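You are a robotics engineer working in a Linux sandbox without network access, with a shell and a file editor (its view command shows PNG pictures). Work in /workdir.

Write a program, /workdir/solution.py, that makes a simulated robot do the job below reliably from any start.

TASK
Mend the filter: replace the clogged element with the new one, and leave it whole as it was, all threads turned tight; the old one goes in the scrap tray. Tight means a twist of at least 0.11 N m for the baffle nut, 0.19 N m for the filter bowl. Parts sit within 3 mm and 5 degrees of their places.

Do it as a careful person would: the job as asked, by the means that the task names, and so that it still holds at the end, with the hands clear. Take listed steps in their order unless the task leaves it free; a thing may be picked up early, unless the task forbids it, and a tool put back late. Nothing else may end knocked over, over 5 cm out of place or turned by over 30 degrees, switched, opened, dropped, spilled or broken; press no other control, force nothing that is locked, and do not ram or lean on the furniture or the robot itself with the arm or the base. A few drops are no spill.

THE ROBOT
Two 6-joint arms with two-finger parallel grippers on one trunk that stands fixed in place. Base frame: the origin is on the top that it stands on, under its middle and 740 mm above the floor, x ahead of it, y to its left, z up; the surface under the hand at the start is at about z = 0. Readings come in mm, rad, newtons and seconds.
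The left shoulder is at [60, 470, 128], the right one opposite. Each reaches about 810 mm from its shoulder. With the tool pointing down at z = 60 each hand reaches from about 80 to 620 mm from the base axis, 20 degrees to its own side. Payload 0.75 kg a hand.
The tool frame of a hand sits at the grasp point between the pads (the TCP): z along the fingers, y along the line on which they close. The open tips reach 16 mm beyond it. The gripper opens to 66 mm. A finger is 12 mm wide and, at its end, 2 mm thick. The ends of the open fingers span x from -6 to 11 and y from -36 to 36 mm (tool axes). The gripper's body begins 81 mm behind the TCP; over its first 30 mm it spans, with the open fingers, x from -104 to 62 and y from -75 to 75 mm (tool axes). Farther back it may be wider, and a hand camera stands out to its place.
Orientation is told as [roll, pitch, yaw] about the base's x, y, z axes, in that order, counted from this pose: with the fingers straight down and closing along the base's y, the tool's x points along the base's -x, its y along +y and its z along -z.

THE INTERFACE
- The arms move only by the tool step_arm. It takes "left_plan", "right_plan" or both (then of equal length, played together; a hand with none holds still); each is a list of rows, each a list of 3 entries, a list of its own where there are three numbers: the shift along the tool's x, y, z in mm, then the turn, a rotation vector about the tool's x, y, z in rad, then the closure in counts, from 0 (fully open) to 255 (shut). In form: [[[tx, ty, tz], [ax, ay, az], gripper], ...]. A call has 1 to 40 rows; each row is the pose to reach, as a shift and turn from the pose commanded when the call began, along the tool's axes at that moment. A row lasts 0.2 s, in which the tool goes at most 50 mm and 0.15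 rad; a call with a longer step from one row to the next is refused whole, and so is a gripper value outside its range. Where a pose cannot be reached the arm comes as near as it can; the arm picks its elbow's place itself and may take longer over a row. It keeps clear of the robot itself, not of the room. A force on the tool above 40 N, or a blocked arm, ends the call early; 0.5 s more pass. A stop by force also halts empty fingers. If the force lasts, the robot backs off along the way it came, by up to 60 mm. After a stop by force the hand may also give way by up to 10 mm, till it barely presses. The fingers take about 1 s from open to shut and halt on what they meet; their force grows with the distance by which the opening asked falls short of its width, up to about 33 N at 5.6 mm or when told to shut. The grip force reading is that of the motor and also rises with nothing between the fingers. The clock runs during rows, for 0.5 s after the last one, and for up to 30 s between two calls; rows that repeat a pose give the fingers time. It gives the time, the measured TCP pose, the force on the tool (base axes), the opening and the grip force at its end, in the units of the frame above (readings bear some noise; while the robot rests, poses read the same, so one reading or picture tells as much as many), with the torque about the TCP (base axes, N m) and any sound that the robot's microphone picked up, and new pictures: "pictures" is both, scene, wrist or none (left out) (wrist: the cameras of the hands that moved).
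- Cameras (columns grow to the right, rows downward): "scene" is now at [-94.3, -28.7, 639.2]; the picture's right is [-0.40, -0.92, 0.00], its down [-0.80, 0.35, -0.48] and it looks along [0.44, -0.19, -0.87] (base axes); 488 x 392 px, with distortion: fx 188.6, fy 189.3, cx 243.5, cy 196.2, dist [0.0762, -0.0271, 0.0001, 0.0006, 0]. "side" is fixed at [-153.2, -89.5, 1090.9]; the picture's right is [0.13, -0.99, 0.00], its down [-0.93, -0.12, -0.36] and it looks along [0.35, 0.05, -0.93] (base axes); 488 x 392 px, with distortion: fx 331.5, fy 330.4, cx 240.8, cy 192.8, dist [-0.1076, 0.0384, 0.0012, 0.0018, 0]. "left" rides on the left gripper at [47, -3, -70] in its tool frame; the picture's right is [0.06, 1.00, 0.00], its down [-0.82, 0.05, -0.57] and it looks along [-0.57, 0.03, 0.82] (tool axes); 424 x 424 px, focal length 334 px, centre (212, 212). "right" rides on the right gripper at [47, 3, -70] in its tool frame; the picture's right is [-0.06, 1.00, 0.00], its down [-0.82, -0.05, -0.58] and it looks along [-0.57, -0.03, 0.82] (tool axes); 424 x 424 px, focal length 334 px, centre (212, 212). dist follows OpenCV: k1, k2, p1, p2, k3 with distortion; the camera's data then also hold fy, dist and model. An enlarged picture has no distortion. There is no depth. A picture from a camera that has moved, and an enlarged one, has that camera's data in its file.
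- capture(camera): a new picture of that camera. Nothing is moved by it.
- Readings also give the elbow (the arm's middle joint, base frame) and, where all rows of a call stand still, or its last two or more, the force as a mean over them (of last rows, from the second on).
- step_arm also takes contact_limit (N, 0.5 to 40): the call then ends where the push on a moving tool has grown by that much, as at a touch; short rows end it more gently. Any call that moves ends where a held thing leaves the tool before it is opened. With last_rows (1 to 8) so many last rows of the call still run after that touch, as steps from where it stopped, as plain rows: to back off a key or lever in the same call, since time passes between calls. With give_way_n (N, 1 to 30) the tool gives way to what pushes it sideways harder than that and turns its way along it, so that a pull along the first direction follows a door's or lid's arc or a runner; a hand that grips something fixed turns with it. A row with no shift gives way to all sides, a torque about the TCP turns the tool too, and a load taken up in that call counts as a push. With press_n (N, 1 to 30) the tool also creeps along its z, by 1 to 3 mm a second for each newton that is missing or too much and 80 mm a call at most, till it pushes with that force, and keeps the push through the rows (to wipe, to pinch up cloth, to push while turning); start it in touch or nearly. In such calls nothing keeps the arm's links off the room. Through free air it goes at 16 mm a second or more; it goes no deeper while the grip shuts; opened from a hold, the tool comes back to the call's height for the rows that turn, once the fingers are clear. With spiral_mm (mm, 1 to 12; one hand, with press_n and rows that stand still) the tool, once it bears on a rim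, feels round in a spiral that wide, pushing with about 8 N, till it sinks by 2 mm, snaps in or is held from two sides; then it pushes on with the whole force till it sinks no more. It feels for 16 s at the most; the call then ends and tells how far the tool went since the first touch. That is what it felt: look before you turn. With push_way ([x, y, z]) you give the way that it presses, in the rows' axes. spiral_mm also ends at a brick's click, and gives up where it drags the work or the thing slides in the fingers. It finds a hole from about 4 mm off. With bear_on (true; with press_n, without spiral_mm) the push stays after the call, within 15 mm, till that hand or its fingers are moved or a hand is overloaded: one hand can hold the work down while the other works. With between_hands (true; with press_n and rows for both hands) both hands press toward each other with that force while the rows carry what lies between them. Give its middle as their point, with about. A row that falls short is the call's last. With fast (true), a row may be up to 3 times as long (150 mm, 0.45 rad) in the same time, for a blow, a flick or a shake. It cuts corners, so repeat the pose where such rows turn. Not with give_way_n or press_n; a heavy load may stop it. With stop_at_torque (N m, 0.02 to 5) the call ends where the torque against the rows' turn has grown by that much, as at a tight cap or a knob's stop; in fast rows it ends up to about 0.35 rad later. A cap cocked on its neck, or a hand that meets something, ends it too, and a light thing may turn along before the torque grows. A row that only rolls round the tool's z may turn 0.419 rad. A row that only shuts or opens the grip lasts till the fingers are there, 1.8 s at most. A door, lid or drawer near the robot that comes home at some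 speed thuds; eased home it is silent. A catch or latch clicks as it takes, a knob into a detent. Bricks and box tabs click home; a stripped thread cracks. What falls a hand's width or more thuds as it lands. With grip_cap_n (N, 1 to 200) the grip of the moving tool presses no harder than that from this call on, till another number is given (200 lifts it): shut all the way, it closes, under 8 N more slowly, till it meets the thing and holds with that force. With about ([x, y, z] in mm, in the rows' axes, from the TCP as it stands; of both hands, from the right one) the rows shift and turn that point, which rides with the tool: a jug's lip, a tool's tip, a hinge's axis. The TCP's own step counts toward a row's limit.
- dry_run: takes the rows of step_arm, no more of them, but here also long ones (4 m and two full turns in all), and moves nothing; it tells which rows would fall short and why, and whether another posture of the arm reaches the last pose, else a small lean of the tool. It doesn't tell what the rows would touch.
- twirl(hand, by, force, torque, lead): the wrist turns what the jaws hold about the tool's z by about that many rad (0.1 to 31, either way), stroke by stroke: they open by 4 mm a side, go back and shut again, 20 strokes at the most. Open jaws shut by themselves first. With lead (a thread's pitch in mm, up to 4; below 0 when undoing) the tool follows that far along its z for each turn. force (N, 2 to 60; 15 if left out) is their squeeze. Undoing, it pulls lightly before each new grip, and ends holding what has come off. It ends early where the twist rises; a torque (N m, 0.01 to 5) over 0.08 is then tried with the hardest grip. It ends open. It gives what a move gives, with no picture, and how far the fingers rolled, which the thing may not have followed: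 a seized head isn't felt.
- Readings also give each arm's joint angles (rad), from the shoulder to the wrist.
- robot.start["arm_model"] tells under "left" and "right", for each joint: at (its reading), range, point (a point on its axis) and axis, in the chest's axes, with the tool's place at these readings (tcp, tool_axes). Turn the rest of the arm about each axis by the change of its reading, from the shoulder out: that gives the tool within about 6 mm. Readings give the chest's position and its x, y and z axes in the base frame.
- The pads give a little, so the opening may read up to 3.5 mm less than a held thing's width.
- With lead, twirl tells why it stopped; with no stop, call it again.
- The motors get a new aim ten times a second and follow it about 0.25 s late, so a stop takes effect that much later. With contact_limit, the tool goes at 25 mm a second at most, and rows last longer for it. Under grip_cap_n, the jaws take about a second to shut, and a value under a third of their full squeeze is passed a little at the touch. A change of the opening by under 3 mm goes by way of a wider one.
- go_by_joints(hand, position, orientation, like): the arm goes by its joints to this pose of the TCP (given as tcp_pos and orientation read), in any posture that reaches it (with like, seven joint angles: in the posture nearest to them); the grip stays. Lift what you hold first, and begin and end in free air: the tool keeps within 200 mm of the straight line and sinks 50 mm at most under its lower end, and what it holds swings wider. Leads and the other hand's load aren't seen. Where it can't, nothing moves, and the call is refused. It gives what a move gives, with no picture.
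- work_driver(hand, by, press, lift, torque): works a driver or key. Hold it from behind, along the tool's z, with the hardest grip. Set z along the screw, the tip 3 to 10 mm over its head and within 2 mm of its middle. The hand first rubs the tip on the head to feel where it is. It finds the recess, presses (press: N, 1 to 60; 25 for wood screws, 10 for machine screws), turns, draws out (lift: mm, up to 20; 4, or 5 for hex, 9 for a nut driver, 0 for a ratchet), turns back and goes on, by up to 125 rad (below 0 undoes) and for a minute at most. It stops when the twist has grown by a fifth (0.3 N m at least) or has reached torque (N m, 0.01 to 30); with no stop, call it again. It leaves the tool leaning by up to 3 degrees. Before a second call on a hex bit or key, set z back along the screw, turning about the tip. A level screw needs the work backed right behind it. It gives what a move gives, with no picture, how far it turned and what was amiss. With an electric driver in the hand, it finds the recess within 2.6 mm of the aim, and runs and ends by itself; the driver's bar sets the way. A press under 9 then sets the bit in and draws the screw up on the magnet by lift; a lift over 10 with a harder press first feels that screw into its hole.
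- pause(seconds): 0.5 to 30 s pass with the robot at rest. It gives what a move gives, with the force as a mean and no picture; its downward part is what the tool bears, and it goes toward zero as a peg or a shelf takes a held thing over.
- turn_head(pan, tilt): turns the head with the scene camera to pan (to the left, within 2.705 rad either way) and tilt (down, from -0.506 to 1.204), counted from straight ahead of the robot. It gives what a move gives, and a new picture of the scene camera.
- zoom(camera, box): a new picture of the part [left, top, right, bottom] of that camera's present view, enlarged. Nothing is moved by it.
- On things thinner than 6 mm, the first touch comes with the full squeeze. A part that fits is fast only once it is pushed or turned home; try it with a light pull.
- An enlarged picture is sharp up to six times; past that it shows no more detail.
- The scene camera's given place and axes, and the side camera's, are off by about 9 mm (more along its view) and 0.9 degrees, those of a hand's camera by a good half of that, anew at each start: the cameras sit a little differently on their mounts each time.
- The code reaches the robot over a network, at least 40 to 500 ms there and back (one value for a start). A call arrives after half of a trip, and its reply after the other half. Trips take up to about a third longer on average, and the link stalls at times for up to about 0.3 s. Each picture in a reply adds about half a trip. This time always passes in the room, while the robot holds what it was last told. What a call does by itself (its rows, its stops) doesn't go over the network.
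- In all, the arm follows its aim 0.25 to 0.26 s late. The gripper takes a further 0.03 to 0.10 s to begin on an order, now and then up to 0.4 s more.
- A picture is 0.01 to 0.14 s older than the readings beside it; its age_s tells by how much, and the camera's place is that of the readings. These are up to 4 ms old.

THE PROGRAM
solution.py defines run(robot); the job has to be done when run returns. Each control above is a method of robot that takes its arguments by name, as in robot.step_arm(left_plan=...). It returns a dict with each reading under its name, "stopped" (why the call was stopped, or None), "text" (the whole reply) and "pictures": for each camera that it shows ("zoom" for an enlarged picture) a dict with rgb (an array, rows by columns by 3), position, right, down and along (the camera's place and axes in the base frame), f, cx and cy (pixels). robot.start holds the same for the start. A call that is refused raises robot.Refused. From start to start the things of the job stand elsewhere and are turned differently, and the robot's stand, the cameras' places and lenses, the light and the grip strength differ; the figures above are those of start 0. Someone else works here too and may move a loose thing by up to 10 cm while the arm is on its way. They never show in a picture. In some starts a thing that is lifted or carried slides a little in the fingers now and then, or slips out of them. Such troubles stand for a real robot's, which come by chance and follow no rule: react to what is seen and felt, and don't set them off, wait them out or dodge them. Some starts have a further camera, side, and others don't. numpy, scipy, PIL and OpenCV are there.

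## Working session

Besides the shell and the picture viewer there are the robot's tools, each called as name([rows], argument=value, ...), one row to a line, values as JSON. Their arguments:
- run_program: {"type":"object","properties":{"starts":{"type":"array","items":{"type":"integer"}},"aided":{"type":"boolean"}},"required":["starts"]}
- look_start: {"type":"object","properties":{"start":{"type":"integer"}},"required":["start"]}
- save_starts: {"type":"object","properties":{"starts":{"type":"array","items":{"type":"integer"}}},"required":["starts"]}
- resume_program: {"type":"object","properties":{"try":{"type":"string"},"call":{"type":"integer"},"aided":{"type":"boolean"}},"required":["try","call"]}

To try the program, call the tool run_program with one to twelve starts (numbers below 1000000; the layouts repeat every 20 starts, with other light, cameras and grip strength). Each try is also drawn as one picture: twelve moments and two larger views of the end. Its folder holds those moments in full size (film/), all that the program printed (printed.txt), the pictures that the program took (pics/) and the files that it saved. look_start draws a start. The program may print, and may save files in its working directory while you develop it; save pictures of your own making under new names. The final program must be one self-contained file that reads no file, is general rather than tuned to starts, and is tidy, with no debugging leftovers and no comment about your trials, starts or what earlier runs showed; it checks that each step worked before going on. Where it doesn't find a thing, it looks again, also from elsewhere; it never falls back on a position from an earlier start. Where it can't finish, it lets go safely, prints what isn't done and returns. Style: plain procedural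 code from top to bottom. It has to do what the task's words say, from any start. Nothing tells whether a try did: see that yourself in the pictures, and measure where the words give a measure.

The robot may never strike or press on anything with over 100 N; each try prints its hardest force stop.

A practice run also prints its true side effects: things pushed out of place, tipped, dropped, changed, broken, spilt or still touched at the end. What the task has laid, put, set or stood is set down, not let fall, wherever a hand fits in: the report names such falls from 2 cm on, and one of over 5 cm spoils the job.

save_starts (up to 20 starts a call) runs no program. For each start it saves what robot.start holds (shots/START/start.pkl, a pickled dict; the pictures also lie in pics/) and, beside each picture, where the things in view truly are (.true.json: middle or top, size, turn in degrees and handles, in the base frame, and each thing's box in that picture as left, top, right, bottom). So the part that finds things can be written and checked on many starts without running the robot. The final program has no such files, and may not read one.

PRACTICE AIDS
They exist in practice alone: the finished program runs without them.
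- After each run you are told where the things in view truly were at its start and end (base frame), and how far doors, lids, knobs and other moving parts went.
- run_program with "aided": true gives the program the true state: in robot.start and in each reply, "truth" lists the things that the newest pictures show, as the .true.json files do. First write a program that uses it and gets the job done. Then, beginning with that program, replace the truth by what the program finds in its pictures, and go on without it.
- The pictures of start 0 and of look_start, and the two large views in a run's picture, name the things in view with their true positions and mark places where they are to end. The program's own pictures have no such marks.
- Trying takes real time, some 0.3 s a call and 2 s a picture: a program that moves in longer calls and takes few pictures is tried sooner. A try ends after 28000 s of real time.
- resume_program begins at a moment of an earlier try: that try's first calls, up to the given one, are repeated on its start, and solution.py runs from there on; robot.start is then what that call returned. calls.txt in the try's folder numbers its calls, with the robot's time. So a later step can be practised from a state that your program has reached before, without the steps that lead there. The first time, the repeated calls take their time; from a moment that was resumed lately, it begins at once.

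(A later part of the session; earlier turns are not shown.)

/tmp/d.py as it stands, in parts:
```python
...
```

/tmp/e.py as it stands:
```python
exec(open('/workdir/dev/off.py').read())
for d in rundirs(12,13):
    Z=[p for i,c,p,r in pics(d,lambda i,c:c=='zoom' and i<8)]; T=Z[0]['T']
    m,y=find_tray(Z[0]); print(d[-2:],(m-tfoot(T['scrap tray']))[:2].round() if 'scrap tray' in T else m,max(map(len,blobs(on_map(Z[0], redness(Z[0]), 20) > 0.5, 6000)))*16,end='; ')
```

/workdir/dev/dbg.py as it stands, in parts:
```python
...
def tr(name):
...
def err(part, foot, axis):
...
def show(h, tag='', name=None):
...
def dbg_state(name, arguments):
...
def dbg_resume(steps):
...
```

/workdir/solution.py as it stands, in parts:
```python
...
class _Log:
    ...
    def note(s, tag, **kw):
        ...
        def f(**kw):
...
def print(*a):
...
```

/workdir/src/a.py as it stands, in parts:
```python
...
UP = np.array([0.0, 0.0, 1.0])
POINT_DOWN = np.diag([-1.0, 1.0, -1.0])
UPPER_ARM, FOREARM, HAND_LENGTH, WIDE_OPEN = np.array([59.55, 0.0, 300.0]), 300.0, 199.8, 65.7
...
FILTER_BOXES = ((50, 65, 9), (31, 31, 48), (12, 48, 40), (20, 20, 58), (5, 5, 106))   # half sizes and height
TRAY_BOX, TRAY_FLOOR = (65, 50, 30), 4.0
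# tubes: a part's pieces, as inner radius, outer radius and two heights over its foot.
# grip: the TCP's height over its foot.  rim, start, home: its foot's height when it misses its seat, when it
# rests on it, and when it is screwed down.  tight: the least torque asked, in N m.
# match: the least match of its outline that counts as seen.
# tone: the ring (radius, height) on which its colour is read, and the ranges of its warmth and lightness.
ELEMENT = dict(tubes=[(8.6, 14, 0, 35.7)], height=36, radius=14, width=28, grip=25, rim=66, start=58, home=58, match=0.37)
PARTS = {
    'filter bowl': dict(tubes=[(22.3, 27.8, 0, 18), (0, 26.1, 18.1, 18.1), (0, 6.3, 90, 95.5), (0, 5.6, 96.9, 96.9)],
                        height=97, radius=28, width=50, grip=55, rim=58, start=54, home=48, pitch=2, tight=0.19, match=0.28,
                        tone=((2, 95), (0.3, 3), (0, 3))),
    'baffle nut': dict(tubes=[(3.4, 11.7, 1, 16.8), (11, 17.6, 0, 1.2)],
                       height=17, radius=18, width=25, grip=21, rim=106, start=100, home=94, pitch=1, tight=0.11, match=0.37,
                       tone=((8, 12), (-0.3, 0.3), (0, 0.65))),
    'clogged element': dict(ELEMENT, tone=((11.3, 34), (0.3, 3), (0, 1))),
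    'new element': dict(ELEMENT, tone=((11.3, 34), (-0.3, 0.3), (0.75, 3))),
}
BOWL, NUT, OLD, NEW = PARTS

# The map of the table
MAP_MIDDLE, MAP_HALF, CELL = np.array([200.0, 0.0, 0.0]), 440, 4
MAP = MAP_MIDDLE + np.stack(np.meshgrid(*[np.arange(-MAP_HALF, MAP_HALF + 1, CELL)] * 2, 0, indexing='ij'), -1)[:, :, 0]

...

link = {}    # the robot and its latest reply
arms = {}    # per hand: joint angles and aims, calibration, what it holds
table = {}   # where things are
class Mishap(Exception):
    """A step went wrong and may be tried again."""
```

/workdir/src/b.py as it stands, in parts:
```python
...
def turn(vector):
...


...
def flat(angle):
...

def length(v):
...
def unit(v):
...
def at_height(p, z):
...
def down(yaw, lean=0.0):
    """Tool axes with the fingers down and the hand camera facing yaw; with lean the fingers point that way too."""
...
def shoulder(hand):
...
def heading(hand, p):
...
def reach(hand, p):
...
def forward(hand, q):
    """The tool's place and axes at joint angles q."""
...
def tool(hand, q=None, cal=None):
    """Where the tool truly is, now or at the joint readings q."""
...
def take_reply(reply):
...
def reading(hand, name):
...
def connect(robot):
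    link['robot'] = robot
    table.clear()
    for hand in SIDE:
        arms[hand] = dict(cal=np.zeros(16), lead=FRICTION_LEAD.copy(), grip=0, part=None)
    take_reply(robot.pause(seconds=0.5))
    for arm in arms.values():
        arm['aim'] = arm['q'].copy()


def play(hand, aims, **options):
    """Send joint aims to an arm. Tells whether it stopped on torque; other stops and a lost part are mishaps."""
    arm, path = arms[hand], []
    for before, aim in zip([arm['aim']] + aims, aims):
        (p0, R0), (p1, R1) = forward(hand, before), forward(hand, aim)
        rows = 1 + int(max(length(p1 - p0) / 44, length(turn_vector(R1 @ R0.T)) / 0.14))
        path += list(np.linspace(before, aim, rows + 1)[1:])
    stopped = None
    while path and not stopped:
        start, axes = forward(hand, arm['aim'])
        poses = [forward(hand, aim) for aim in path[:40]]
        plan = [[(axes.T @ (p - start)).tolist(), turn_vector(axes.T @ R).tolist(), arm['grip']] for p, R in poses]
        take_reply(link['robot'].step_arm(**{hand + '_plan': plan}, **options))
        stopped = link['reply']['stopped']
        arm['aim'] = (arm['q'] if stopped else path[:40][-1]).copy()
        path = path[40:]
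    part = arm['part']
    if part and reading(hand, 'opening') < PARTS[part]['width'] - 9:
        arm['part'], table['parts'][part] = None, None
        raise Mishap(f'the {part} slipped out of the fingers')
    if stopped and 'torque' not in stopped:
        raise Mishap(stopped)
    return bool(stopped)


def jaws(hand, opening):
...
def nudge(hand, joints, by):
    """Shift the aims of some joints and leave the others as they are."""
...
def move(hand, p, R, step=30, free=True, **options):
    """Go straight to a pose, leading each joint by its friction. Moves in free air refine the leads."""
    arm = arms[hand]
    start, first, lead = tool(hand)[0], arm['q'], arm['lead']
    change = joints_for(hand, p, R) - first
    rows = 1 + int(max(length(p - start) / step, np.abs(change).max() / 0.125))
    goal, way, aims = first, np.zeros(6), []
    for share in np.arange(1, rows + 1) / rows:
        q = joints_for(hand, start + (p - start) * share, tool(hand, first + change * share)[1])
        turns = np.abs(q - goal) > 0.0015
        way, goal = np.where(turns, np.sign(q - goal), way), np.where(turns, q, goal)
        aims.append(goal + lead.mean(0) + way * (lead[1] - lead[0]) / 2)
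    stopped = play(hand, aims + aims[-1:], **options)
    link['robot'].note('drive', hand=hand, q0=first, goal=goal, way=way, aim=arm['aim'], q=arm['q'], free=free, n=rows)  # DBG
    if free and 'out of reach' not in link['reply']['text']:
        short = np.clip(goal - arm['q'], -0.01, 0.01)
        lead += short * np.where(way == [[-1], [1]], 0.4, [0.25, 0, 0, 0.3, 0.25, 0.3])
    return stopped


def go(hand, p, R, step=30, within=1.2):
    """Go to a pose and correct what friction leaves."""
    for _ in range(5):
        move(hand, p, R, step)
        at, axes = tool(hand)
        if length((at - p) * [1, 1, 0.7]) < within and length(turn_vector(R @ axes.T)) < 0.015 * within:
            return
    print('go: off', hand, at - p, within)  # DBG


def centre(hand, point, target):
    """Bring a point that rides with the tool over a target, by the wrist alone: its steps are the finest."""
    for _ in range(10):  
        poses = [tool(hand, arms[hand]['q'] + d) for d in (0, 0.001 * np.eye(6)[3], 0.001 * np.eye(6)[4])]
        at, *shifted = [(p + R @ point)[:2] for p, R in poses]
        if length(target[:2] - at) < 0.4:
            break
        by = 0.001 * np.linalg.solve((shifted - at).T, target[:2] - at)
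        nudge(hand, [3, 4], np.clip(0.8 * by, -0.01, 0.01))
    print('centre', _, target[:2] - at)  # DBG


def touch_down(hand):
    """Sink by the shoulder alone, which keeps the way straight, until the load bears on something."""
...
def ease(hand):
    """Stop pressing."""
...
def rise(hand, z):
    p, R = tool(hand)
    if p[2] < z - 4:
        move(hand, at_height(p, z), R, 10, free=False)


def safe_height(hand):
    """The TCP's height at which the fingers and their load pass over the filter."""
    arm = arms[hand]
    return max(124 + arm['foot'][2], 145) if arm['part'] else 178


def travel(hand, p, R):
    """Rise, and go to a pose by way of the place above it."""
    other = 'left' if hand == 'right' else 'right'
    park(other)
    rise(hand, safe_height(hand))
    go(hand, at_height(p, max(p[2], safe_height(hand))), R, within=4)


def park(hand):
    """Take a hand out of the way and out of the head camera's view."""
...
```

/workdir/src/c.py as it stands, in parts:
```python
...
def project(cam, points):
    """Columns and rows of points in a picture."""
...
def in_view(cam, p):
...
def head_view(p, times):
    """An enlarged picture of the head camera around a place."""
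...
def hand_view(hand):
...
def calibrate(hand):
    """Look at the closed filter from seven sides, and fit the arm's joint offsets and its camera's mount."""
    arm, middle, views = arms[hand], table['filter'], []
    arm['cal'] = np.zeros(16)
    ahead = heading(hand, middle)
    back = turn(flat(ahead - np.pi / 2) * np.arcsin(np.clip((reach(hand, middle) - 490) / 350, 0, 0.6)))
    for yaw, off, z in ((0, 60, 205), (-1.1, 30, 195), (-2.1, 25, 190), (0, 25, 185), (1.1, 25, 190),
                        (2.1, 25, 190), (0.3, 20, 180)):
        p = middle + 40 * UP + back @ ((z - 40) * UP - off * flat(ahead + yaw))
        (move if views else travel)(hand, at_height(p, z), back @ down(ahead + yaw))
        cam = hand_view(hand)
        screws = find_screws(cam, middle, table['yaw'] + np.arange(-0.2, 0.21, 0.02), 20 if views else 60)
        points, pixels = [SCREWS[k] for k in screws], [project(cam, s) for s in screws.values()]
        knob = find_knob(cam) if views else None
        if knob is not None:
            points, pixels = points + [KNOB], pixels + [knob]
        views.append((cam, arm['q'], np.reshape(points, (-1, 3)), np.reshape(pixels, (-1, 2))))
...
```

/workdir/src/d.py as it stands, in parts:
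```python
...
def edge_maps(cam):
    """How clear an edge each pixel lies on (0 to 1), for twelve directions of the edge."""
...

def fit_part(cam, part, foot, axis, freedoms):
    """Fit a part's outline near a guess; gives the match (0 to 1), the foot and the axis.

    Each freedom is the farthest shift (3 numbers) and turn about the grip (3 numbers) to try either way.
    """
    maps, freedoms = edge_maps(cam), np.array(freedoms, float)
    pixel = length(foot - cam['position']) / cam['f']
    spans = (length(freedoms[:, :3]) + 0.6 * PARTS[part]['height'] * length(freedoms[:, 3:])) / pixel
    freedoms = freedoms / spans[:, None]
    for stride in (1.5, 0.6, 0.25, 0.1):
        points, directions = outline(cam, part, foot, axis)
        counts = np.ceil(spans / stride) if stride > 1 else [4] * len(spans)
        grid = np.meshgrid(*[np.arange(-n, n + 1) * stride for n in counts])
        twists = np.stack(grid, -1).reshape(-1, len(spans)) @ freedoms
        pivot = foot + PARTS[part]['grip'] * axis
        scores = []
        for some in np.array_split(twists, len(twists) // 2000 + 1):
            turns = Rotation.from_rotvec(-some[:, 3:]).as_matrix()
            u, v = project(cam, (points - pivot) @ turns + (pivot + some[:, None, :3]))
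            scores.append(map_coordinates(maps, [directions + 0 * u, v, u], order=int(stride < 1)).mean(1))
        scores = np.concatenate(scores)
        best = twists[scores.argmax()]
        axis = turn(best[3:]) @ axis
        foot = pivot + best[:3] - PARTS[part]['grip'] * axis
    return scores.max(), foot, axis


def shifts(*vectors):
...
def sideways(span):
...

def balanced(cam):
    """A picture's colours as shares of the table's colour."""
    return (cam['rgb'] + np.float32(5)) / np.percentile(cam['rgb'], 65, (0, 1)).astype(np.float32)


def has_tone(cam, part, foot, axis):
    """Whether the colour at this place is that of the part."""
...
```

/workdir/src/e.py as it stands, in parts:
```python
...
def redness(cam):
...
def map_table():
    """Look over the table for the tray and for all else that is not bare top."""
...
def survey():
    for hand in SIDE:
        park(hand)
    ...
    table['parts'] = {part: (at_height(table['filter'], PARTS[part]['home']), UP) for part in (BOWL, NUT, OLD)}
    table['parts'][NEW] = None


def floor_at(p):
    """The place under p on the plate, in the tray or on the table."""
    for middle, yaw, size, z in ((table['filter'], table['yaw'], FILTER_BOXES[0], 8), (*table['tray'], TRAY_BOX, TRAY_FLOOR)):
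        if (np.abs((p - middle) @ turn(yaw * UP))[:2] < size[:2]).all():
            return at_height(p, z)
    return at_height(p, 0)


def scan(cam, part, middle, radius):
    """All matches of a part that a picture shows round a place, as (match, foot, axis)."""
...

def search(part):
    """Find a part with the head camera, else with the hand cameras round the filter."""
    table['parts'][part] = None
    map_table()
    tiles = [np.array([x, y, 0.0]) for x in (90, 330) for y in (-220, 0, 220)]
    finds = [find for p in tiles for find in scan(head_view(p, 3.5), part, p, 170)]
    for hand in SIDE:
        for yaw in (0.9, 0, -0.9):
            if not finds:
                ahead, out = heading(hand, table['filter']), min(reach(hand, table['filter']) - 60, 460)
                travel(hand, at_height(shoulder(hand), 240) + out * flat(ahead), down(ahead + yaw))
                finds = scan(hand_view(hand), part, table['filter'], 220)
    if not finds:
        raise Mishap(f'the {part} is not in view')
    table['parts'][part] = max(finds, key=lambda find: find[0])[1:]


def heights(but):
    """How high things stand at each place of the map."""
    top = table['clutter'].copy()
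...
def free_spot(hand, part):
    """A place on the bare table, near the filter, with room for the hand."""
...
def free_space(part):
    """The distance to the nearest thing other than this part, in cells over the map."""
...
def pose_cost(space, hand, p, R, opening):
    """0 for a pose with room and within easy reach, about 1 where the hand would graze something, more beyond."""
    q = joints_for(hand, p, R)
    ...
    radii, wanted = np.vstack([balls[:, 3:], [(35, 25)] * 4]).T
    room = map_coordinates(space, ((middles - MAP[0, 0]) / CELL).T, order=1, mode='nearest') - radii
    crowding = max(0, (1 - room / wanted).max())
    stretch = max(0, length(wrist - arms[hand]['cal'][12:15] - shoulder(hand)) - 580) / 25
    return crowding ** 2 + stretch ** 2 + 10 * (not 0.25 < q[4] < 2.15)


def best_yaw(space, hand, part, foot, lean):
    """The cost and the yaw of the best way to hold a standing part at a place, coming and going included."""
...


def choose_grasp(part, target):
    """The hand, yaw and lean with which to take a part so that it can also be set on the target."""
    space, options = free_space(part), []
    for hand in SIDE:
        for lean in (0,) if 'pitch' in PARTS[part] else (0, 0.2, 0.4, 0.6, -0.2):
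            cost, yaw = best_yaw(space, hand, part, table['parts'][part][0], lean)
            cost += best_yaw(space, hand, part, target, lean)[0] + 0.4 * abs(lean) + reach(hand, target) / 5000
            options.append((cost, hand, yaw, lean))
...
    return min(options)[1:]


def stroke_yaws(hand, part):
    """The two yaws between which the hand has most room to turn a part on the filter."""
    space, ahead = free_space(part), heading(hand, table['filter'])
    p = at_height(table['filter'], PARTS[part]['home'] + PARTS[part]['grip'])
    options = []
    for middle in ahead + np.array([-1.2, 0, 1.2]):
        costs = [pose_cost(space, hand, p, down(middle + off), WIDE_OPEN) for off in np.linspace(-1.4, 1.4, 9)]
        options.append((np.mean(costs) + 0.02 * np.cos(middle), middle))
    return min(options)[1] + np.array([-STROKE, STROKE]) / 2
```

View /tmp/m.png

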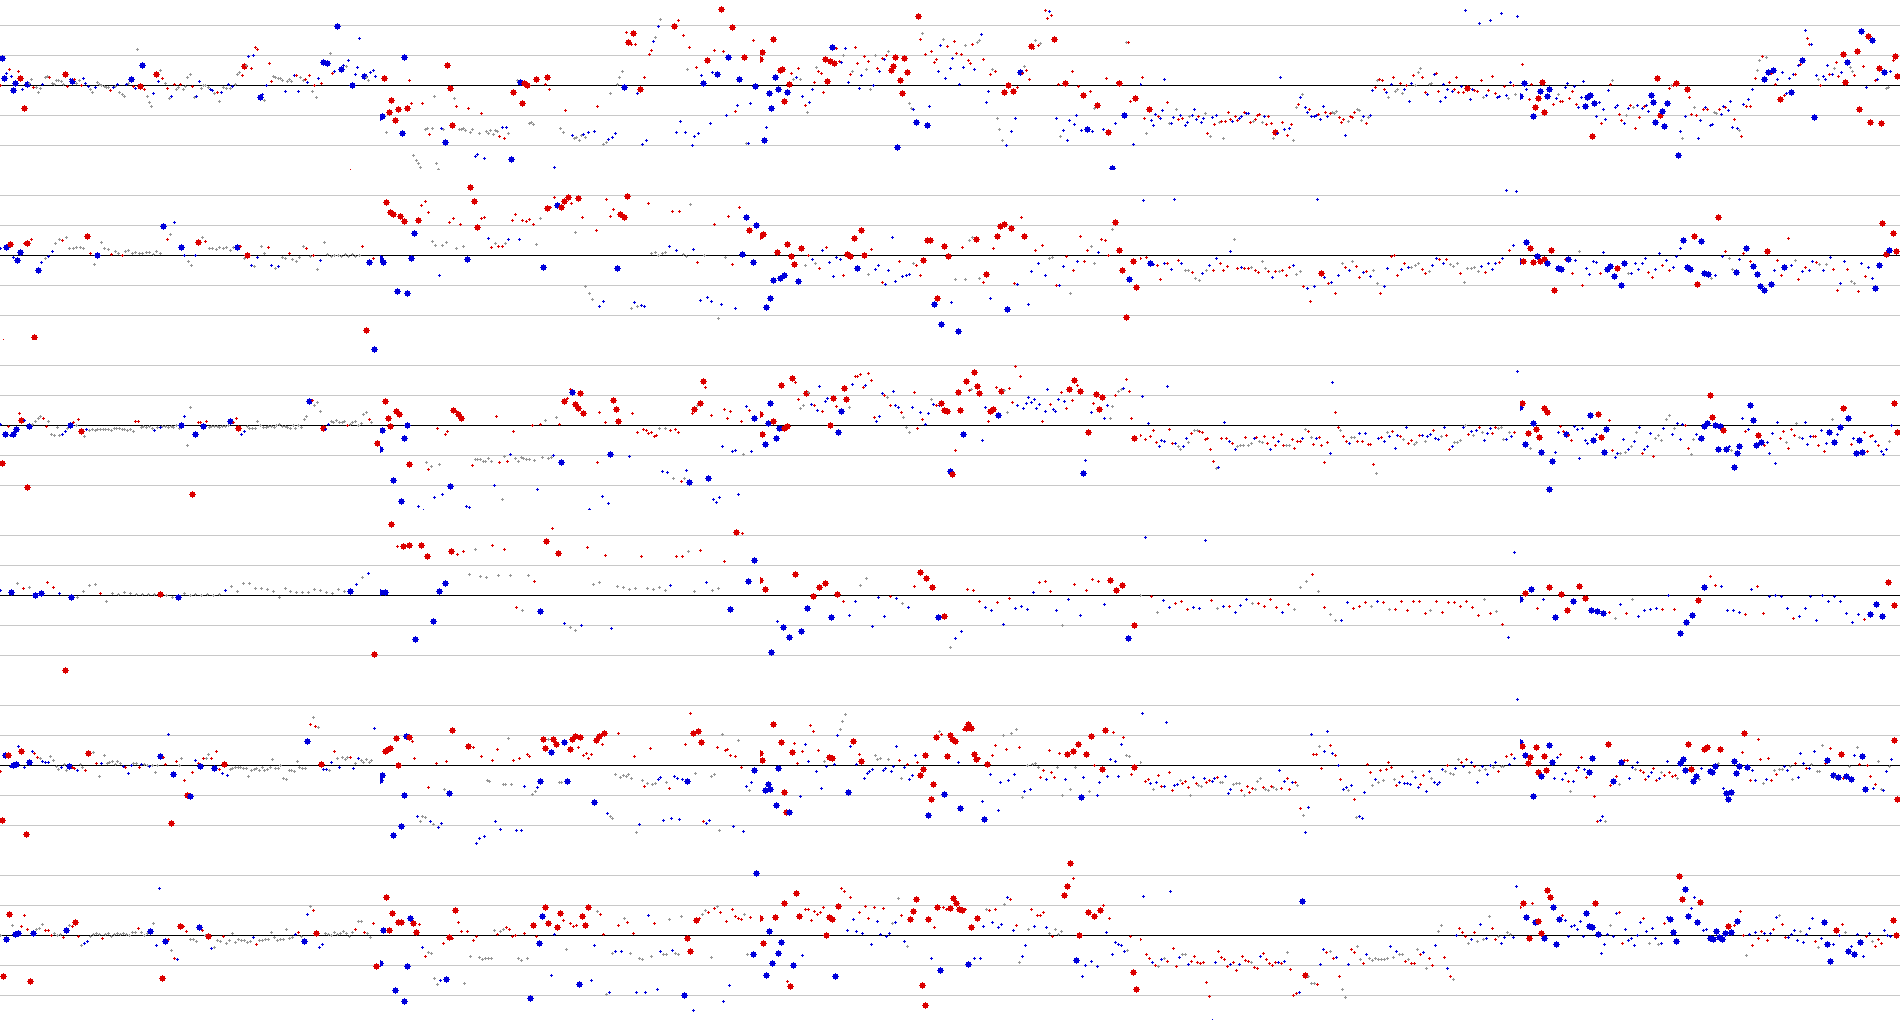

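```bash
cd /workdir && python - <<'E'
import re
def sub(f,*pairs):
    s=open(f).read()
    for a,b in zip(pairs[::2],pairs[1::2]):
        assert s.count(a)==1,(f,a,s.count(a)); s=s.replace(a,b)
    open(f,'w').write(s)
open('dev/sub.py','w').write('''def sub(f,*pairs):
    s=open(f).read()
    for a,b in zip(pairs[::2],pairs[1::2]):
        assert s.count(a)==1,(f,a,s.count(a)); s=s.replace(a,b)
    open(f,'w').write(s)
def swap(f,name,new):
    import re
    s=open(f).read(); m=re.search(r'^def %s\\(.*?(?=\\n\\n\\n|\\Z)'%name,s,re.S|re.M); assert m,name
    open(f,'w').write((s[:m.start()]+new.strip('\\n')+s[m.end():]).rstrip('\\n').replace('\\n'*6,'\\n'*3)+('\\n' if f.endswith('f.py') else '\\n\\n\\n'))
''')
exec(open('dev/sub.py').read())
s=open('src/a.py').read()
a=s.index('# tubes:'); b=s.index('BOWL, NUT, OLD, NEW')
s=s[:a]+'''# tubes: a part's pieces, as inner radius, outer radius and two heights over its foot.
# grip: the TCP's height over its foot.  fallen: its tilt and its foot's height in the ways that it can lie.
# rim, start, home: its foot's height when it misses its seat, when it rests on it, and when it is screwed down.
# tight: the least torque asked, in N m.  match: the least match of its outline that counts as seen.
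# tone: the ring (radius, height) on which its colour is read, and the ranges of its warmth and lightness.
ELEMENT = dict(tubes=[(8.6, 14, 0, 35.7)], height=36, radius=14, width=28, grip=25, fallen=[(1.571, 14)],
               rim=66, start=58, home=58, match=0.37)
PARTS = {
    'filter bowl': dict(tubes=[(22.3, 27.8, 0, 18), (0, 26.1, 18.1, 18.1), (0, 6.3, 90, 95.5), (0, 5.6, 96.9, 96.9)],
                        height=97, radius=28, width=50, grip=55, fallen=[(1.62, 28)], rim=58, start=54, home=48,
                        pitch=2, tight=0.19, match=0.28, tone=((2, 95), (0.3, 3), (0, 3))),
    'baffle nut': dict(tubes=[(3.4, 11.7, 1, 16.8), (11, 17.6, 0, 1.2)], height=17, radius=18, width=25, grip=22,
                       fallen=[(1.9, 16.6), (np.pi, 17)], rim=106, start=100, home=94,
                       pitch=1, tight=0.11, match=0.37, tone=((8, 12), (-0.3, 0.3), (0, 0.65))),
    'clogged element': dict(ELEMENT, tone=((11.3, 34), (0.3, 3), (0, 1))),
    'new element': dict(ELEMENT, tone=((11.3, 34), (-0.3, 0.3), (0.75, 3))),
}
'''+s[b:]
open('src/a.py','w').write(s)

sub('src/b.py','''    take_reply(robot.pause(seconds=0.5))
    for arm in arms.values():
        arm['aim'] = arm['q'].copy()
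''','''    take_reply(robot.pause(seconds=0.5))
    for arm in arms.values():
        arm.update(aim=arm['q'].copy(), aim_known=False)


def restate_aim(hand):
    """Rows count from the commanded pose, which a stop leaves unknown: command it outright, in free air."""
    arm = arms[hand]
    if not arm['aim_known']:
        p, R = forward(hand, arm['q'])
        angles = Rotation.from_matrix(R @ POINT_DOWN).as_euler('xyz')
        arm.update(aim=arm['q'].copy(), aim_known=True)
        take_reply(link['robot'].go_by_joints(hand=hand, position=p.tolist(), orientation=angles.tolist(),
                                              like=list(reading(hand, 'joint angles'))))
        print('restate', hand, (arm['q'] - arm['aim']) * 1000)  # DBG
''',
'''        path = path[40:]
''','''        arm['aim_known'] &= not stopped
        path = path[40:]
''',
'''        arm['part'], table['parts'][part] = None, None
''','''        arm['part'] = None
        if length((tool(hand)[0] - table['filter'])[:2]) < 30:
            table['parts'][part] = (at_height(table['filter'], PARTS[part]['start']), UP)
''',
'''    print('go: off', hand, at - p, within)  # DBG
''','''    print('go: off', hand, at - p, within)  # DBG
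    if length(at - p) > 4 * within:
        raise Mishap(f'the {hand} hand did not get to its place')
''',
'''    arm = arms[hand]
    return max(124 + arm['foot'][2], 145) if arm['part'] else 178
''','''    return 212 if arms[hand]['part'] == BOWL else 178
''',
"pass over the filter.","pass over the filter, even if the load slides.",
'''        move(hand, at_height(p, z), R, 10, free=False)
''','''        move(hand, at_height(p, z), R, 10, free=False)
    restate_aim(hand)
''',
"for _ in range(10):  \n","for _ in range(10):\n")
swap('src/b.py','rise','''
def rise(hand):
    p, R = tool(hand)
    if p[2] < safe_height(hand) - 6:
        move(hand, at_height(p, safe_height(hand)), R, 10, free=False)
    restate_aim(hand)
''')
s=open('src/b.py').read().replace('rise(hand, safe_height(hand))','rise(hand)'); open('src/b.py','w').write(s)

sub('src/c.py','''    back = turn(flat(ahead - np.pi / 2) * np.arcsin(np.clip((reach(hand, middle) - 490) / 350, 0, 0.6)))
    for yaw, off, z in ((0, 60, 205), (-1.1, 30, 195), (-2.1, 25, 190), (0, 25, 185), (1.1, 25, 190),
                        (2.1, 25, 190), (0.3, 20, 180)):
''','''    least_lean = np.arcsin(np.clip((reach(hand, middle) - 490) / 350, 0, 0.6))
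    for yaw, lean, off, z in ((0, 0, 60, 205), (-1.1, 0, 30, 195), (-2.1, 0, 25, 190), (0, 0, 25, 185),
                              (1.1, 0, 25, 190), (2.1, 0, 25, 190), (1.2, 0.45, 30, 185), (0, 0.5, 60, 175),
                              (0.3, 0, 20, 180)):
        back = turn(flat(ahead - np.pi / 2) * max(lean, least_lean))
''',"from seven sides","from nine sides")

swap('src/e.py','scan','''
def resting_ways(part, fallen):
    """The foot's height, the axis and the further freedoms of each way in which a part may stand or lie."""
    if not fallen:
        return [(0, UP, [])]
    return [(z, np.cos(tilt) * UP + np.sin(tilt) * flat(a), swivel(0.26) if tilt < 3 else [])
            for tilt, z in PARTS[part]['fallen'] for a in np.arange(0, 6.2 if tilt < 3 else 0.1, np.pi / 6)]


def scan(cam, part, middle, radius, fallen):
    """All matches of a part that a picture shows round a place, as (match, foot, axis)."""
    shape, finds = PARTS[part], []
    edges = np.argwhere(edge_maps(cam).max(0) > 0.4)[:, ::-1]
    for p in MAP[::14, ::14][(table['clutter'] < 100)[::14, ::14]]:
        if length(p - middle) > radius or not in_view(cam, p):
            continue
        if (length(edges - project(cam, p + 15 * UP)) < 45 * cam['f'] / length(p - cam['position'])).sum() < 30:
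            continue
        floor = floor_at(p)
        for z, axis, freedoms in resting_ways(part, fallen):
            guess = at_height(p - shape['height'] / 2 * axis, floor + z)
            match, foot, axis = fit_part(cam, part, guess, axis, sideways(30) + freedoms, shape['match'])
            match -= 0.1 * sum(name == part and length(foot - place) < 20 for name, place in table['misses'])
            if (match > shape['match'] + 0.08 and floor_at(foot + shape['height'] / 2 * axis) == floor
                    and has_tone(cam, part, foot, axis)):
                finds.append((match, foot, axis))
    if finds: print('scan', part, fallen, ['%.2f %s' % (m, err(part, f, a)) for m, f, a in sorted(finds, key=lambda f: -f[0])[:3]])  # DBG
    return finds
''')
swap('src/e.py','search','''
def search(part):
    """Find a part, standing or fallen: with the head camera, else with the hand cameras round the filter."""
    map_table()
    sure = PARTS[part]['match'] + 0.2
    views = [(head_view(p, 3.5), part, p, 175) for p in np.array([[x, y, 0] for x in (70, 310) for y in (-345, -115, 115, 345)])]
    finds = [find for view in views for find in scan(*view, False)]
    if all(find[0] < sure for find in finds):
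        finds += [find for view in views for find in scan(*view, True)]
    for hand, yaw in ((hand, yaw) for hand in SIDE for yaw in (0.9, 0, -0.9)):
        if not finds:
            ahead, out = heading(hand, table['filter']), min(reach(hand, table['filter']) - 60, 460)
            travel(hand, at_height(shoulder(hand), 240) + out * flat(ahead), down(ahead + yaw))
            cam = hand_view(hand)
            finds = scan(cam, part, table['filter'], 220, False) or scan(cam, part, table['filter'], 220, True)
    if not finds:
        raise Mishap(f'the {part} is not in view')
    table['parts'][part] = max(finds, key=lambda find: find[0])[1:]
''')
swap('src/e.py','floor_at','''
def floor_at(p):
    """The height of the plate, the tray's floor or the table under a place."""
    floors = (table['filter'], table['yaw'], FILTER_BOXES[0], PLATE_TOP), (*table['tray'], TRAY_BOX, TRAY_FLOOR)
    for middle, yaw, size, z in floors:
        if (np.abs((p - middle) @ turn(yaw * UP))[:2] < size[:2]).all():
            return z
    return 0
''')
sub('src/a.py',"TRAY_BOX, TRAY_FLOOR = (65, 50, 30), 4.0","TRAY_BOX, TRAY_FLOOR, PLATE_TOP = (65, 50, 30), 4, 8",
    "STROKE = 2.8   # how far the wrist rolls between two grips\n","STROKE = 2.8      # how far the wrist rolls between two grips\nMOST_LEAN = 0.65  # how far the hand may lean when it sets a part down\n")
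sub('src/e.py',"    table['parts'][NEW] = None\n\n\ndef floor","    table['parts'][NEW], table['misses'] = None, []\n\n\ndef floor",
"    room = map_coordinates(space, ((middles - MAP[0, 0]) / CELL).T, order=1, mode='nearest') - radii\n",
"    room = map_coordinates(space, ((middles - MAP[0, 0]) / CELL).T, order=1, mode='nearest')\n    room = np.minimum(room, middles[:, 2] + 5) - radii\n",
"(not 0.25 < q[4] < 2.15)","(not 0.25 < q[4] < 2.15 or abs(q[5]) > 2.9 or q[2] > 2.9)")
swap('src/e.py','best_yaw','''
def visit_cost(space, hand, p, R, part):
    """The cost of holding a part at a pose, coming and going included."""
    way = [p + share * max(150 - p[2], 30) * d for share in (0, 0.3, 1) for d in (UP, -R[:, 2])]
    return max(pose_cost(space, hand, w, R, PARTS[part]['width'] + 16) for w in way)


def best_yaw(space, hand, p, lean, part):
    """The cost and the yaw of the best way to hold a part with the TCP at a place."""
    ahead = heading(hand, p)
    return min((visit_cost(space, hand, p, down(ahead + off, lean), part) + 0.03 * abs(off), ahead + off)
               for off in np.arange(-2.4, 2.41, 0.3))


def grasp_pose(part, foot, axis, yaw, lean):
    """The tool pose for taking a part that stands, that stands on its head, or that lies."""
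    shape = PARTS[part]
    if axis[2] > 0.7:
        return foot + shape['grip'] * axis, down(yaw, lean)
    if axis[2] > -0.7:
        yaw += (np.arctan2(axis[1], axis[0]) - yaw + np.pi / 2) % np.pi - np.pi / 2
        foot = foot + min(0.65 * shape['height'], shape['grip']) * axis
    R = down(yaw, lean)
    return foot - R @ [3.6, 0, 25 - shape['width'] / 2], R
''')
swap('src/e.py','choose_grasp','''
def choose_grasp(part, target):
    """The hand, yaw and lean for taking a part, such that it can be stood up again or set on the target."""
    (foot, axis), space, options = table['parts'][part], free_space(part), []
    above = PARTS[part]['grip'] * UP
    for hand in SIDE:
        if axis[2] > 0.7:
            for lean in (0, 0.2, 0.4, 0.6, -0.2):
                cost, yaw = best_yaw(space, hand, foot + above, lean, part)
                if target is not None:
                    cost += best_yaw(space, hand, target + above, lean, part)[0] + reach(hand, target) / 5000
                options.append((cost + 0.4 * abs(lean), hand, yaw, lean))
            continue
        for yaw in [np.arctan2(-axis[1], -axis[0])] if axis[2] > -0.7 else np.arange(0, 6.2, 0.52):
            for lean in (0.7, 0.55, 0.4, -0.4, -0.55) + (0.01, -0.01) * (part == OLD):
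                facing = yaw + np.pi * (lean < 0)
                cost = visit_cost(space, hand, *grasp_pose(part, foot, axis, facing, lean), part)
                options.append((cost + 0.5 * (abs(lean) if part == OLD else 0.7 - abs(lean)), hand, facing, lean))
    print('grasp', part, ['%.2f %s %.1f %.1f' % (c, h, y - heading(h, table['parts'][part][0]), l) for c, h, y, l in sorted(options)[:2]])  # DBG
    return min(options)[1:]
''')
sub('src/d.py',"def fit_part(cam, part, foot, axis, freedoms):","def fit_part(cam, part, foot, axis, freedoms, hopeless=0):",
"        foot = pivot + best[:3] - PARTS[part]['grip'] * axis\n","        foot = pivot + best[:3] - PARTS[part]['grip'] * axis\n        if scores.max() < hopeless:\n            break\n",
"def balanced(cam):","def swivel(span, about=UP):\n    return [[0, 0, 0, *(span * about)]]\n\n\ndef balanced(cam):")
E
cat > src/f.py <<'E'
# ---------------------------------------------------------------- handling parts

def holder(part):
    return next((hand for hand in SIDE if arms[hand]['part'] == part), None)


def on_filter(part):
    return table['parts'][part] is not None and table['parts'][part][0][2] > 40


def in_tray(part):
    pose = table['parts'][part]
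    return pose is not None and floor_at(pose[0] + PARTS[part]['height'] / 2 * pose[1]) == TRAY_FLOOR


def turning_hand():
    return min(SIDE, key=lambda hand: reach(hand, table['filter']) - 0.05 * reach(hand, table['tray'][0]))


def look_at(hand, part, freedoms):
    """See where a part is now, near the place where it was. Gives its foot and axis."""
    foot, axis = table['parts'][part]
    match, *pose = fit_part(hand_view(hand), part, foot, axis, freedoms + swivel(0.15) * int(abs(axis[2]) < 0.7))
    print('see', part, '%.2f' % match, pose[0], err(part, *pose))  # DBG
    table['parts'][part] = pose
    if match < PARTS[part]['match']:
        table['parts'][part] = None
        table['misses'].append((part, foot))
        raise Mishap(f'the {part} is not where it was')
    return pose


def height_on_filter(hand, part):
    """The height of a part's foot on the filter, as the open hand around it sees it."""
    shape = PARTS[part]
    table['parts'][part] = (at_height(table['filter'], (shape['home'] + shape['rim']) / 2), UP)
    return look_at(hand, part, shifts(0.5 * tool(hand)[1][:, 0], 2 * tool(hand)[1][:, 1], 9 * UP))[0][2]


def note_load(hand, part, foot, axis):
    """Remember how a part lies in the fingers."""
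    p, R = tool(hand)
    arms[hand].update(part=part, foot=R.T @ (foot - p) * [1, 0, 1], axis=unit(R.T @ axis * [1, 0, 1]))
    table['parts'][part] = None


def look_at_load(hand):
    """See how the held part lies now, for it may have slid. Tells whether it could be made out."""
    arm, cam, (p, R) = arms[hand], hand_view(hand), tool(hand)
    shape = PARTS[arm['part']]
    for slide, swing in ((6, 0.12), (8 + shape['height'] / 4, 0.45)):
        freedoms = shifts(0.6 * slide * R[:, 0], slide * R[:, 2]) + swivel(swing, R[:, 1])
        match, foot, axis = fit_part(cam, arm['part'], p + R @ arm['foot'], R @ arm['axis'], freedoms)
        print('load', '%.2f' % match, R.T @ (foot - p), 'tilt %.1f' % np.degrees((R.T @ axis)[0]), err(arm['part'], foot, axis))  # DBG
        if match > 1.3 * shape['match']:
            break
    if match > shape['match']:
        note_load(hand, arm['part'], foot, axis)
    return match > shape['match']


def load_foot(hand):
    p, R = tool(hand)
    return p + R @ arms[hand]['foot']


def load_lean(hand):
    """The lean that holds the load upright, or as nearly as the table allows. Scrap may stay on its side."""
    arm = arms[hand]
    lean = np.arctan2(-arm['axis'][0], -arm['axis'][2])
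    return 0 if arm['part'] == OLD and abs(lean) > 1 else np.clip(lean, -MOST_LEAN, MOST_LEAN)


def carrying(hand, place, yaw):
    """The tool pose at which the held part would rest on a place."""
    arm, R = arms[hand], down(yaw, load_lean(hand))
    axis = R @ arm['axis']
    lowest = min(z * axis[2] - outer * length(axis[:2]) for _, outer, *ends in PARTS[arm['part']]['tubes'] for z in ends)
    return place - R @ arm['foot'] - lowest * UP, R


def let_go(hand):
    arm = arms[hand]
    table['parts'][arm['part']] = (load_foot(hand), tool(hand)[1] @ arm['axis'])
    arm['part'] = None
    ease(hand)
    jaws(hand, reading(hand, 'opening') + 17)


def pick_up(part, target):
    """Take a loose part, looking at it again at each stage of the way. Gives the hand that holds it."""
    shape, pose = PARTS[part], table['parts'][part]
    hand, yaw, lean = choose_grasp(part, target)
    width = 2 * shape['radius'] if pose[1][2] < -0.2 else shape['width']
    p, R = grasp_pose(part, *pose, yaw, lean)
    travel(hand, p - R[:, 2] * (safe_height(hand) - p[2]), R)
    jaws(hand, width + 16)
    for span, back in ((28, max(shape['height'] - shape['grip'], 0) + 30), (7, 0)):
        pose = look_at(hand, part, sideways(span))
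        p, R = grasp_pose(part, *pose, yaw, lean)
        go(hand, p - back * R[:, 2], R, 12, within=2.5 if back else 1.5)
    pose = look_at(hand, part, sideways(4))
    jaws(hand, 0)
    if not shape['width'] - 5 < reading(hand, 'opening') < 2 * shape['radius'] + 2:
        jaws(hand, width + 16)
        raise Mishap(f'the fingers missed the {part}')
    note_load(hand, part, *pose)
    return hand


def set_down(hand, place):
    """Carry the held part to a place, lower it until it bears, and let go."""
    part = arms[hand]['part']
    p = at_height(place, carrying(hand, place, 0)[0][2])
    yaw = best_yaw(free_space(part), hand, p, load_lean(hand), part)[1]
    travel(hand, *carrying(hand, place, yaw))
    for z, step in ((30, 15), (5, 8)):
        look_at_load(hand)
        go(hand, *carrying(hand, place + z * UP, yaw), step, within=3)
    touch_down(hand)
    show(hand, 'down', part)  # DBG
    let_go(hand)
    foot, axis = table['parts'][part]
    tilt, z = min([(0, 0)] + PARTS[part]['fallen'], key=lambda way: abs(way[0] - np.arccos(axis[2])))
    table['parts'][part] = (at_height(foot, place[2] + z), np.cos(tilt) * UP + np.sin(tilt) * unit(at_height(axis, 0)))
    rise(hand)
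    look_at(hand, part, sideways(20))


def seat(hand, yaw):
    """Lower the held part onto the filter until it has dropped over the stud, spigot or neck, and let go."""
    part, middle = arms[hand]['part'], table['filter']
    shape = PARTS[part]
    travel(hand, *carrying(hand, middle, yaw))
    if not look_at_load(hand):
        set_down(hand, free_spot(hand, part))
        raise Mishap(f'the {part} hangs badly in the fingers')
    for z in np.arange(120, shape['rim'] + 8, -18):
        go(hand, *carrying(hand, at_height(middle, z), yaw), 6, within=2)
    for tries in range(14):
        aim = middle + 0.75 * np.sqrt(max(tries - 1, 0)) * flat(2.4 * tries)
        look_at_load(hand)
        go(hand, *carrying(hand, at_height(aim, shape['rim'] + 3), yaw), 5, within=1.5)
        centre(hand, arms[hand]['foot'], aim)
        touch_down(hand)
        seen, foot = look_at_load(hand), load_foot(hand)
        show(hand, 'seat %d foot %s' % (tries, foot - middle), part)  # DBG
        if seen and foot[2] < (shape['start'] + shape['rim']) / 2 - 0.5 and length((foot - middle)[:2]) < 4:
            return let_go(hand)
        move(hand, *carrying(hand, at_height(foot, max(foot[2], shape['rim']) + 5), yaw), 5, free=False)
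    raise Mishap(f'the {part} did not drop onto its seat')


# ---------------------------------------------------------------- threads

def reach_round(hand, part, yaw):
    """Bring the open hand down round a part on the filter, unless it is there."""
    p = at_height(table['filter'], PARTS[part]['start'] + PARTS[part]['grip'] + 3)
    if length(tool(hand)[0] - p) > 12 or tool(hand)[1][2, 2] > -0.98:
        travel(hand, p, down(yaw))
        jaws(hand, PARTS[part]['width'] + 15)
        go(hand, p + 25 * UP, down(yaw), 10, within=2)
        go(hand, p, down(yaw), 10, within=2)


def grip_on_filter(hand, part, z, yaw):
    """Take a fresh, centred grip on a threaded part whose foot is at height z."""
    shape = PARTS[part]
    for higher in (0, 2, 4):
        jaws(hand, shape['width'] + 15)
        go(hand, at_height(table['filter'], z + shape['grip'] + higher), down(yaw), 10)
        jaws(hand, 0)
        if -5 < reading(hand, 'opening') - shape['width'] < 2:
            return
        print('regrip', reading(hand, 'opening'))  # DBG
    jaws(hand, shape['width'] + 15)
    raise Mishap(f'the fingers missed the {part}')


def unscrew(part):
    """Turn a part loose, stroke by stroke, until a light pull lifts it. Gives the hand that holds it."""
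    hand, shape = turning_hand(), PARTS[part]
    first, last = stroke_yaws(hand, part)
    reach_round(hand, part, first)
    z = np.clip(height_on_filter(hand, part), shape['home'], shape['start'])
    gain = shape['pitch'] * STROKE / (2 * np.pi)
    for _ in range(int(2.5 * (shape['start'] - shape['home']) / gain)):
        grip_on_filter(hand, part, z, first)
        z = min(z + gain, shape['start'])
        move(hand, at_height(table['filter'], z + shape['grip']), down(last), free=False)
        p, R = tool(hand)
        move(hand, p + 7 * UP, R, free=False)
        link['robot'].note('pull', part=part, dz=tool(hand)[0][2] - p[2], f=reading(hand, 'contact_force')[2])  # DBG
        if tool(hand)[0][2] > p[2] + 2.5 and reading(hand, 'contact_force')[2] > -9:
            show(hand, 'free after %d by %.1f' % (_ + 1, tool(hand)[0][2] - p[2]), part)  # DBG
            note_load(hand, part, tool(hand)[0] - shape['grip'] * UP, UP)
            return hand
        move(hand, p, R, free=False)
    jaws(hand, WIDE_OPEN)
    raise Mishap(f'the {part} does not come loose')


def tighten(hand, part):
    """Roll on in small steps; tells whether the twist rose well past what is asked."""
    tight, twists = PARTS[part]['tight'], []
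    while len(twists) < 20 and max(twists, default=0) < 2 * tight + 0.05:
        nudge(hand, 5, 0.035)
        twists.append(reading(hand, 'ft_torque')[2])
    print('tighten', twists)  # DBG
    return max(twists) > 1.2 * tight + 0.06


def screw_on(part):
    """Turn a seated part down, stroke by stroke, until it is tight."""
    hand, shape, turned = turning_hand(), PARTS[part], 0
    last, first = stroke_yaws(hand, part)
    lead = shape['pitch'] / (2 * np.pi)
    thread = (shape['start'] - shape['home']) / lead
    reach_round(hand, part, first)
    while turned < 1.6 * thread:
        grip_on_filter(hand, part, max(shape['start'] - turned * lead, shape['home']), first)
        roll = arms[hand]['q'][5]
        z = max(shape['start'] - (turned + STROKE) * lead, shape['home']) - (turned < 5)
        stopped = move(hand, at_height(table['filter'], z + shape['grip']), down(last), free=False,
                       stop_at_torque=0.06 + shape['tight'] / 2)
        turned += max(arms[hand]['q'][5] - roll, 0.5)
        if stopped: show(hand, 'screw %.1f' % turned, part)  # DBG
        if stopped or turned > thread + STROKE:
            grip_on_filter(hand, part, max(shape['start'] - turned * lead, shape['home']), first)
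            if tighten(hand, part):
                dbg_breakaway(hand, part, first)  # DBG
                return jaws(hand, shape['width'] + 15)
    jaws(hand, shape['width'] + 15)
    raise Mishap(f'the {part} does not turn tight')


# ---------------------------------------------------------------- the job

def take(part, target=None):
    """Get a part into a hand from wherever it is, standing it up first if it has fallen. Gives that hand."""
    for _ in range(4):
        if holder(part):
            return holder(part)
        if table['parts'][part] is None:
            search(part)
        if on_filter(part) and 'pitch' in PARTS[part]:
            return unscrew(part)
        if table['parts'][part][1][2] > 0.7 or part == OLD:
            return pick_up(part, target)
        hand = pick_up(part, None)
        set_down(hand, free_spot(hand, part))
    raise Mishap(f'the {part} will not stand up')


def lay_aside(part):
    hand = take(part)
    set_down(hand, free_spot(hand, part))


def over_tray(hand, place):
    """Whether the hand camera sees the red tray all round a place, where the fingers do not hide it."""
    cam = hand_view(hand)
    u, v = project(cam, [place + r * flat(a) for r in (20, 32) for a in np.arange(0, 6.2, 0.2)])
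    red = map_coordinates(np.uint8(redness(cam)), [v, u], order=0) > 0
    light = map_coordinates(cam['rgb'].min(2), [v, u], order=0) > 0.7 * np.percentile(cam['rgb'].min(2), 90)
    print('tray', red.mean(), (light & ~red).mean())  # DBG
    return red.mean() > 0.15 and (light & ~red).mean() < 0.08


def scrap(part):
    if not holder(part) and table['parts'][part] is None:
        search(part)
    if in_tray(part):
        return
    place = at_height(table['tray'][0], TRAY_FLOOR)
    hand = take(part, place)
    cost, yaw = best_yaw(free_space(part), hand, at_height(place, 30), load_lean(hand), part)
    if cost > 3:
        set_down(hand, free_spot(hand, part))
        raise Mishap(f'the {hand} hand cannot reach into the scrap tray')
    travel(hand, *carrying(hand, place, yaw))
    if not over_tray(hand, place):
        map_table()
        place = at_height(table['tray'][0], TRAY_FLOOR)
    set_down(hand, place)


def install(part):
    shape = PARTS[part]
    hand = take(part, at_height(table['filter'], shape['start']))
    p = at_height(table['filter'], shape['start'] + shape['grip'])
    seat(hand, best_yaw(free_space(part), hand, p, load_lean(hand), part)[1])
    if 'pitch' in shape:
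        hand = turning_hand()
        screw_on(part)
    if height_on_filter(hand, part) > shape['home'] + 2.5:
        raise Mishap(f'the {part} does not sit right down')
    rise(hand)


def attempt(step, *arguments):
    """Do a step, trying again after a mishap. Tells whether it got done."""
    for _ in range(7):
        try:
            print('==', step.__name__, arguments, link['reply']['t'])  # DBG
            dbg_state(step.__name__, arguments)  # DBG
            step(*arguments)
            return True
        except (Mishap, link['robot'].Refused) as mishap:
            print(f'Mishap: {mishap}.')
    return False


def withdraw(hand):
    """Set down what the hand still holds, and take it out of the way."""
    if arms[hand]['part']:
        set_down(hand, free_spot(hand, arms[hand]['part']))
    if arms[hand]['grip'] == 255:
        jaws(hand, WIDE_OPEN)
    park(hand)


def run(robot):
    connect(robot)
    steps = [('find the filter', survey), ('calibrate the right arm', calibrate, 'right'),
             ('calibrate the left arm', calibrate, 'left'), ('find the tray', map_table),
             ('take the bowl off', lay_aside, BOWL), ('take the nut off', lay_aside, NUT),
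             ('put the clogged element in the tray', scrap, OLD), ('fit the new element', install, NEW),
             ('screw the nut on', install, NUT), ('screw the bowl on', install, BOWL)]
    steps = dbg_resume(steps)  # DBG
    undone = [name for name, *_ in steps]
    for name, step, *arguments in steps:
        if attempt(step, *arguments):
            undone.remove(name)
        elif step is not scrap or on_filter(OLD) or holder(OLD):
            break
    for hand in SIDE:
        attempt(withdraw, hand)
    print(f"Not done: {', '.join(undone)}." if undone else 'The filter is mended.')
E
cat >> dev/dbg.py <<'E'
BREAKAWAY = False
def dbg_breakaway(hand, part, first):
    if not BREAKAWAY: return
    y0 = tr(part)
    grip_on_filter(hand, part, PARTS[part]['home'], first - 1)
    tw = []
    for k in range(8): nudge(hand, 5, -0.012); tw.append((reading(hand, 'ft_torque')[2], tr(part)[1]))
    for k in range(7): nudge(hand, 5, -0.1); tw.append((reading(hand, 'ft_torque')[2], tr(part)[1]))
    print('breakaway', y0[1], tw)
    nudge(hand, 5, 0.35); tighten(hand, part)
E
echo "BREAKAWAY = True" > /tmp/x.py; tools/build.sh /tmp/x.py; python -m pyflakes solution.py 2>&1 | head; python -c "import solution"
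```

```text
python3.13: No module named pyflakes
```

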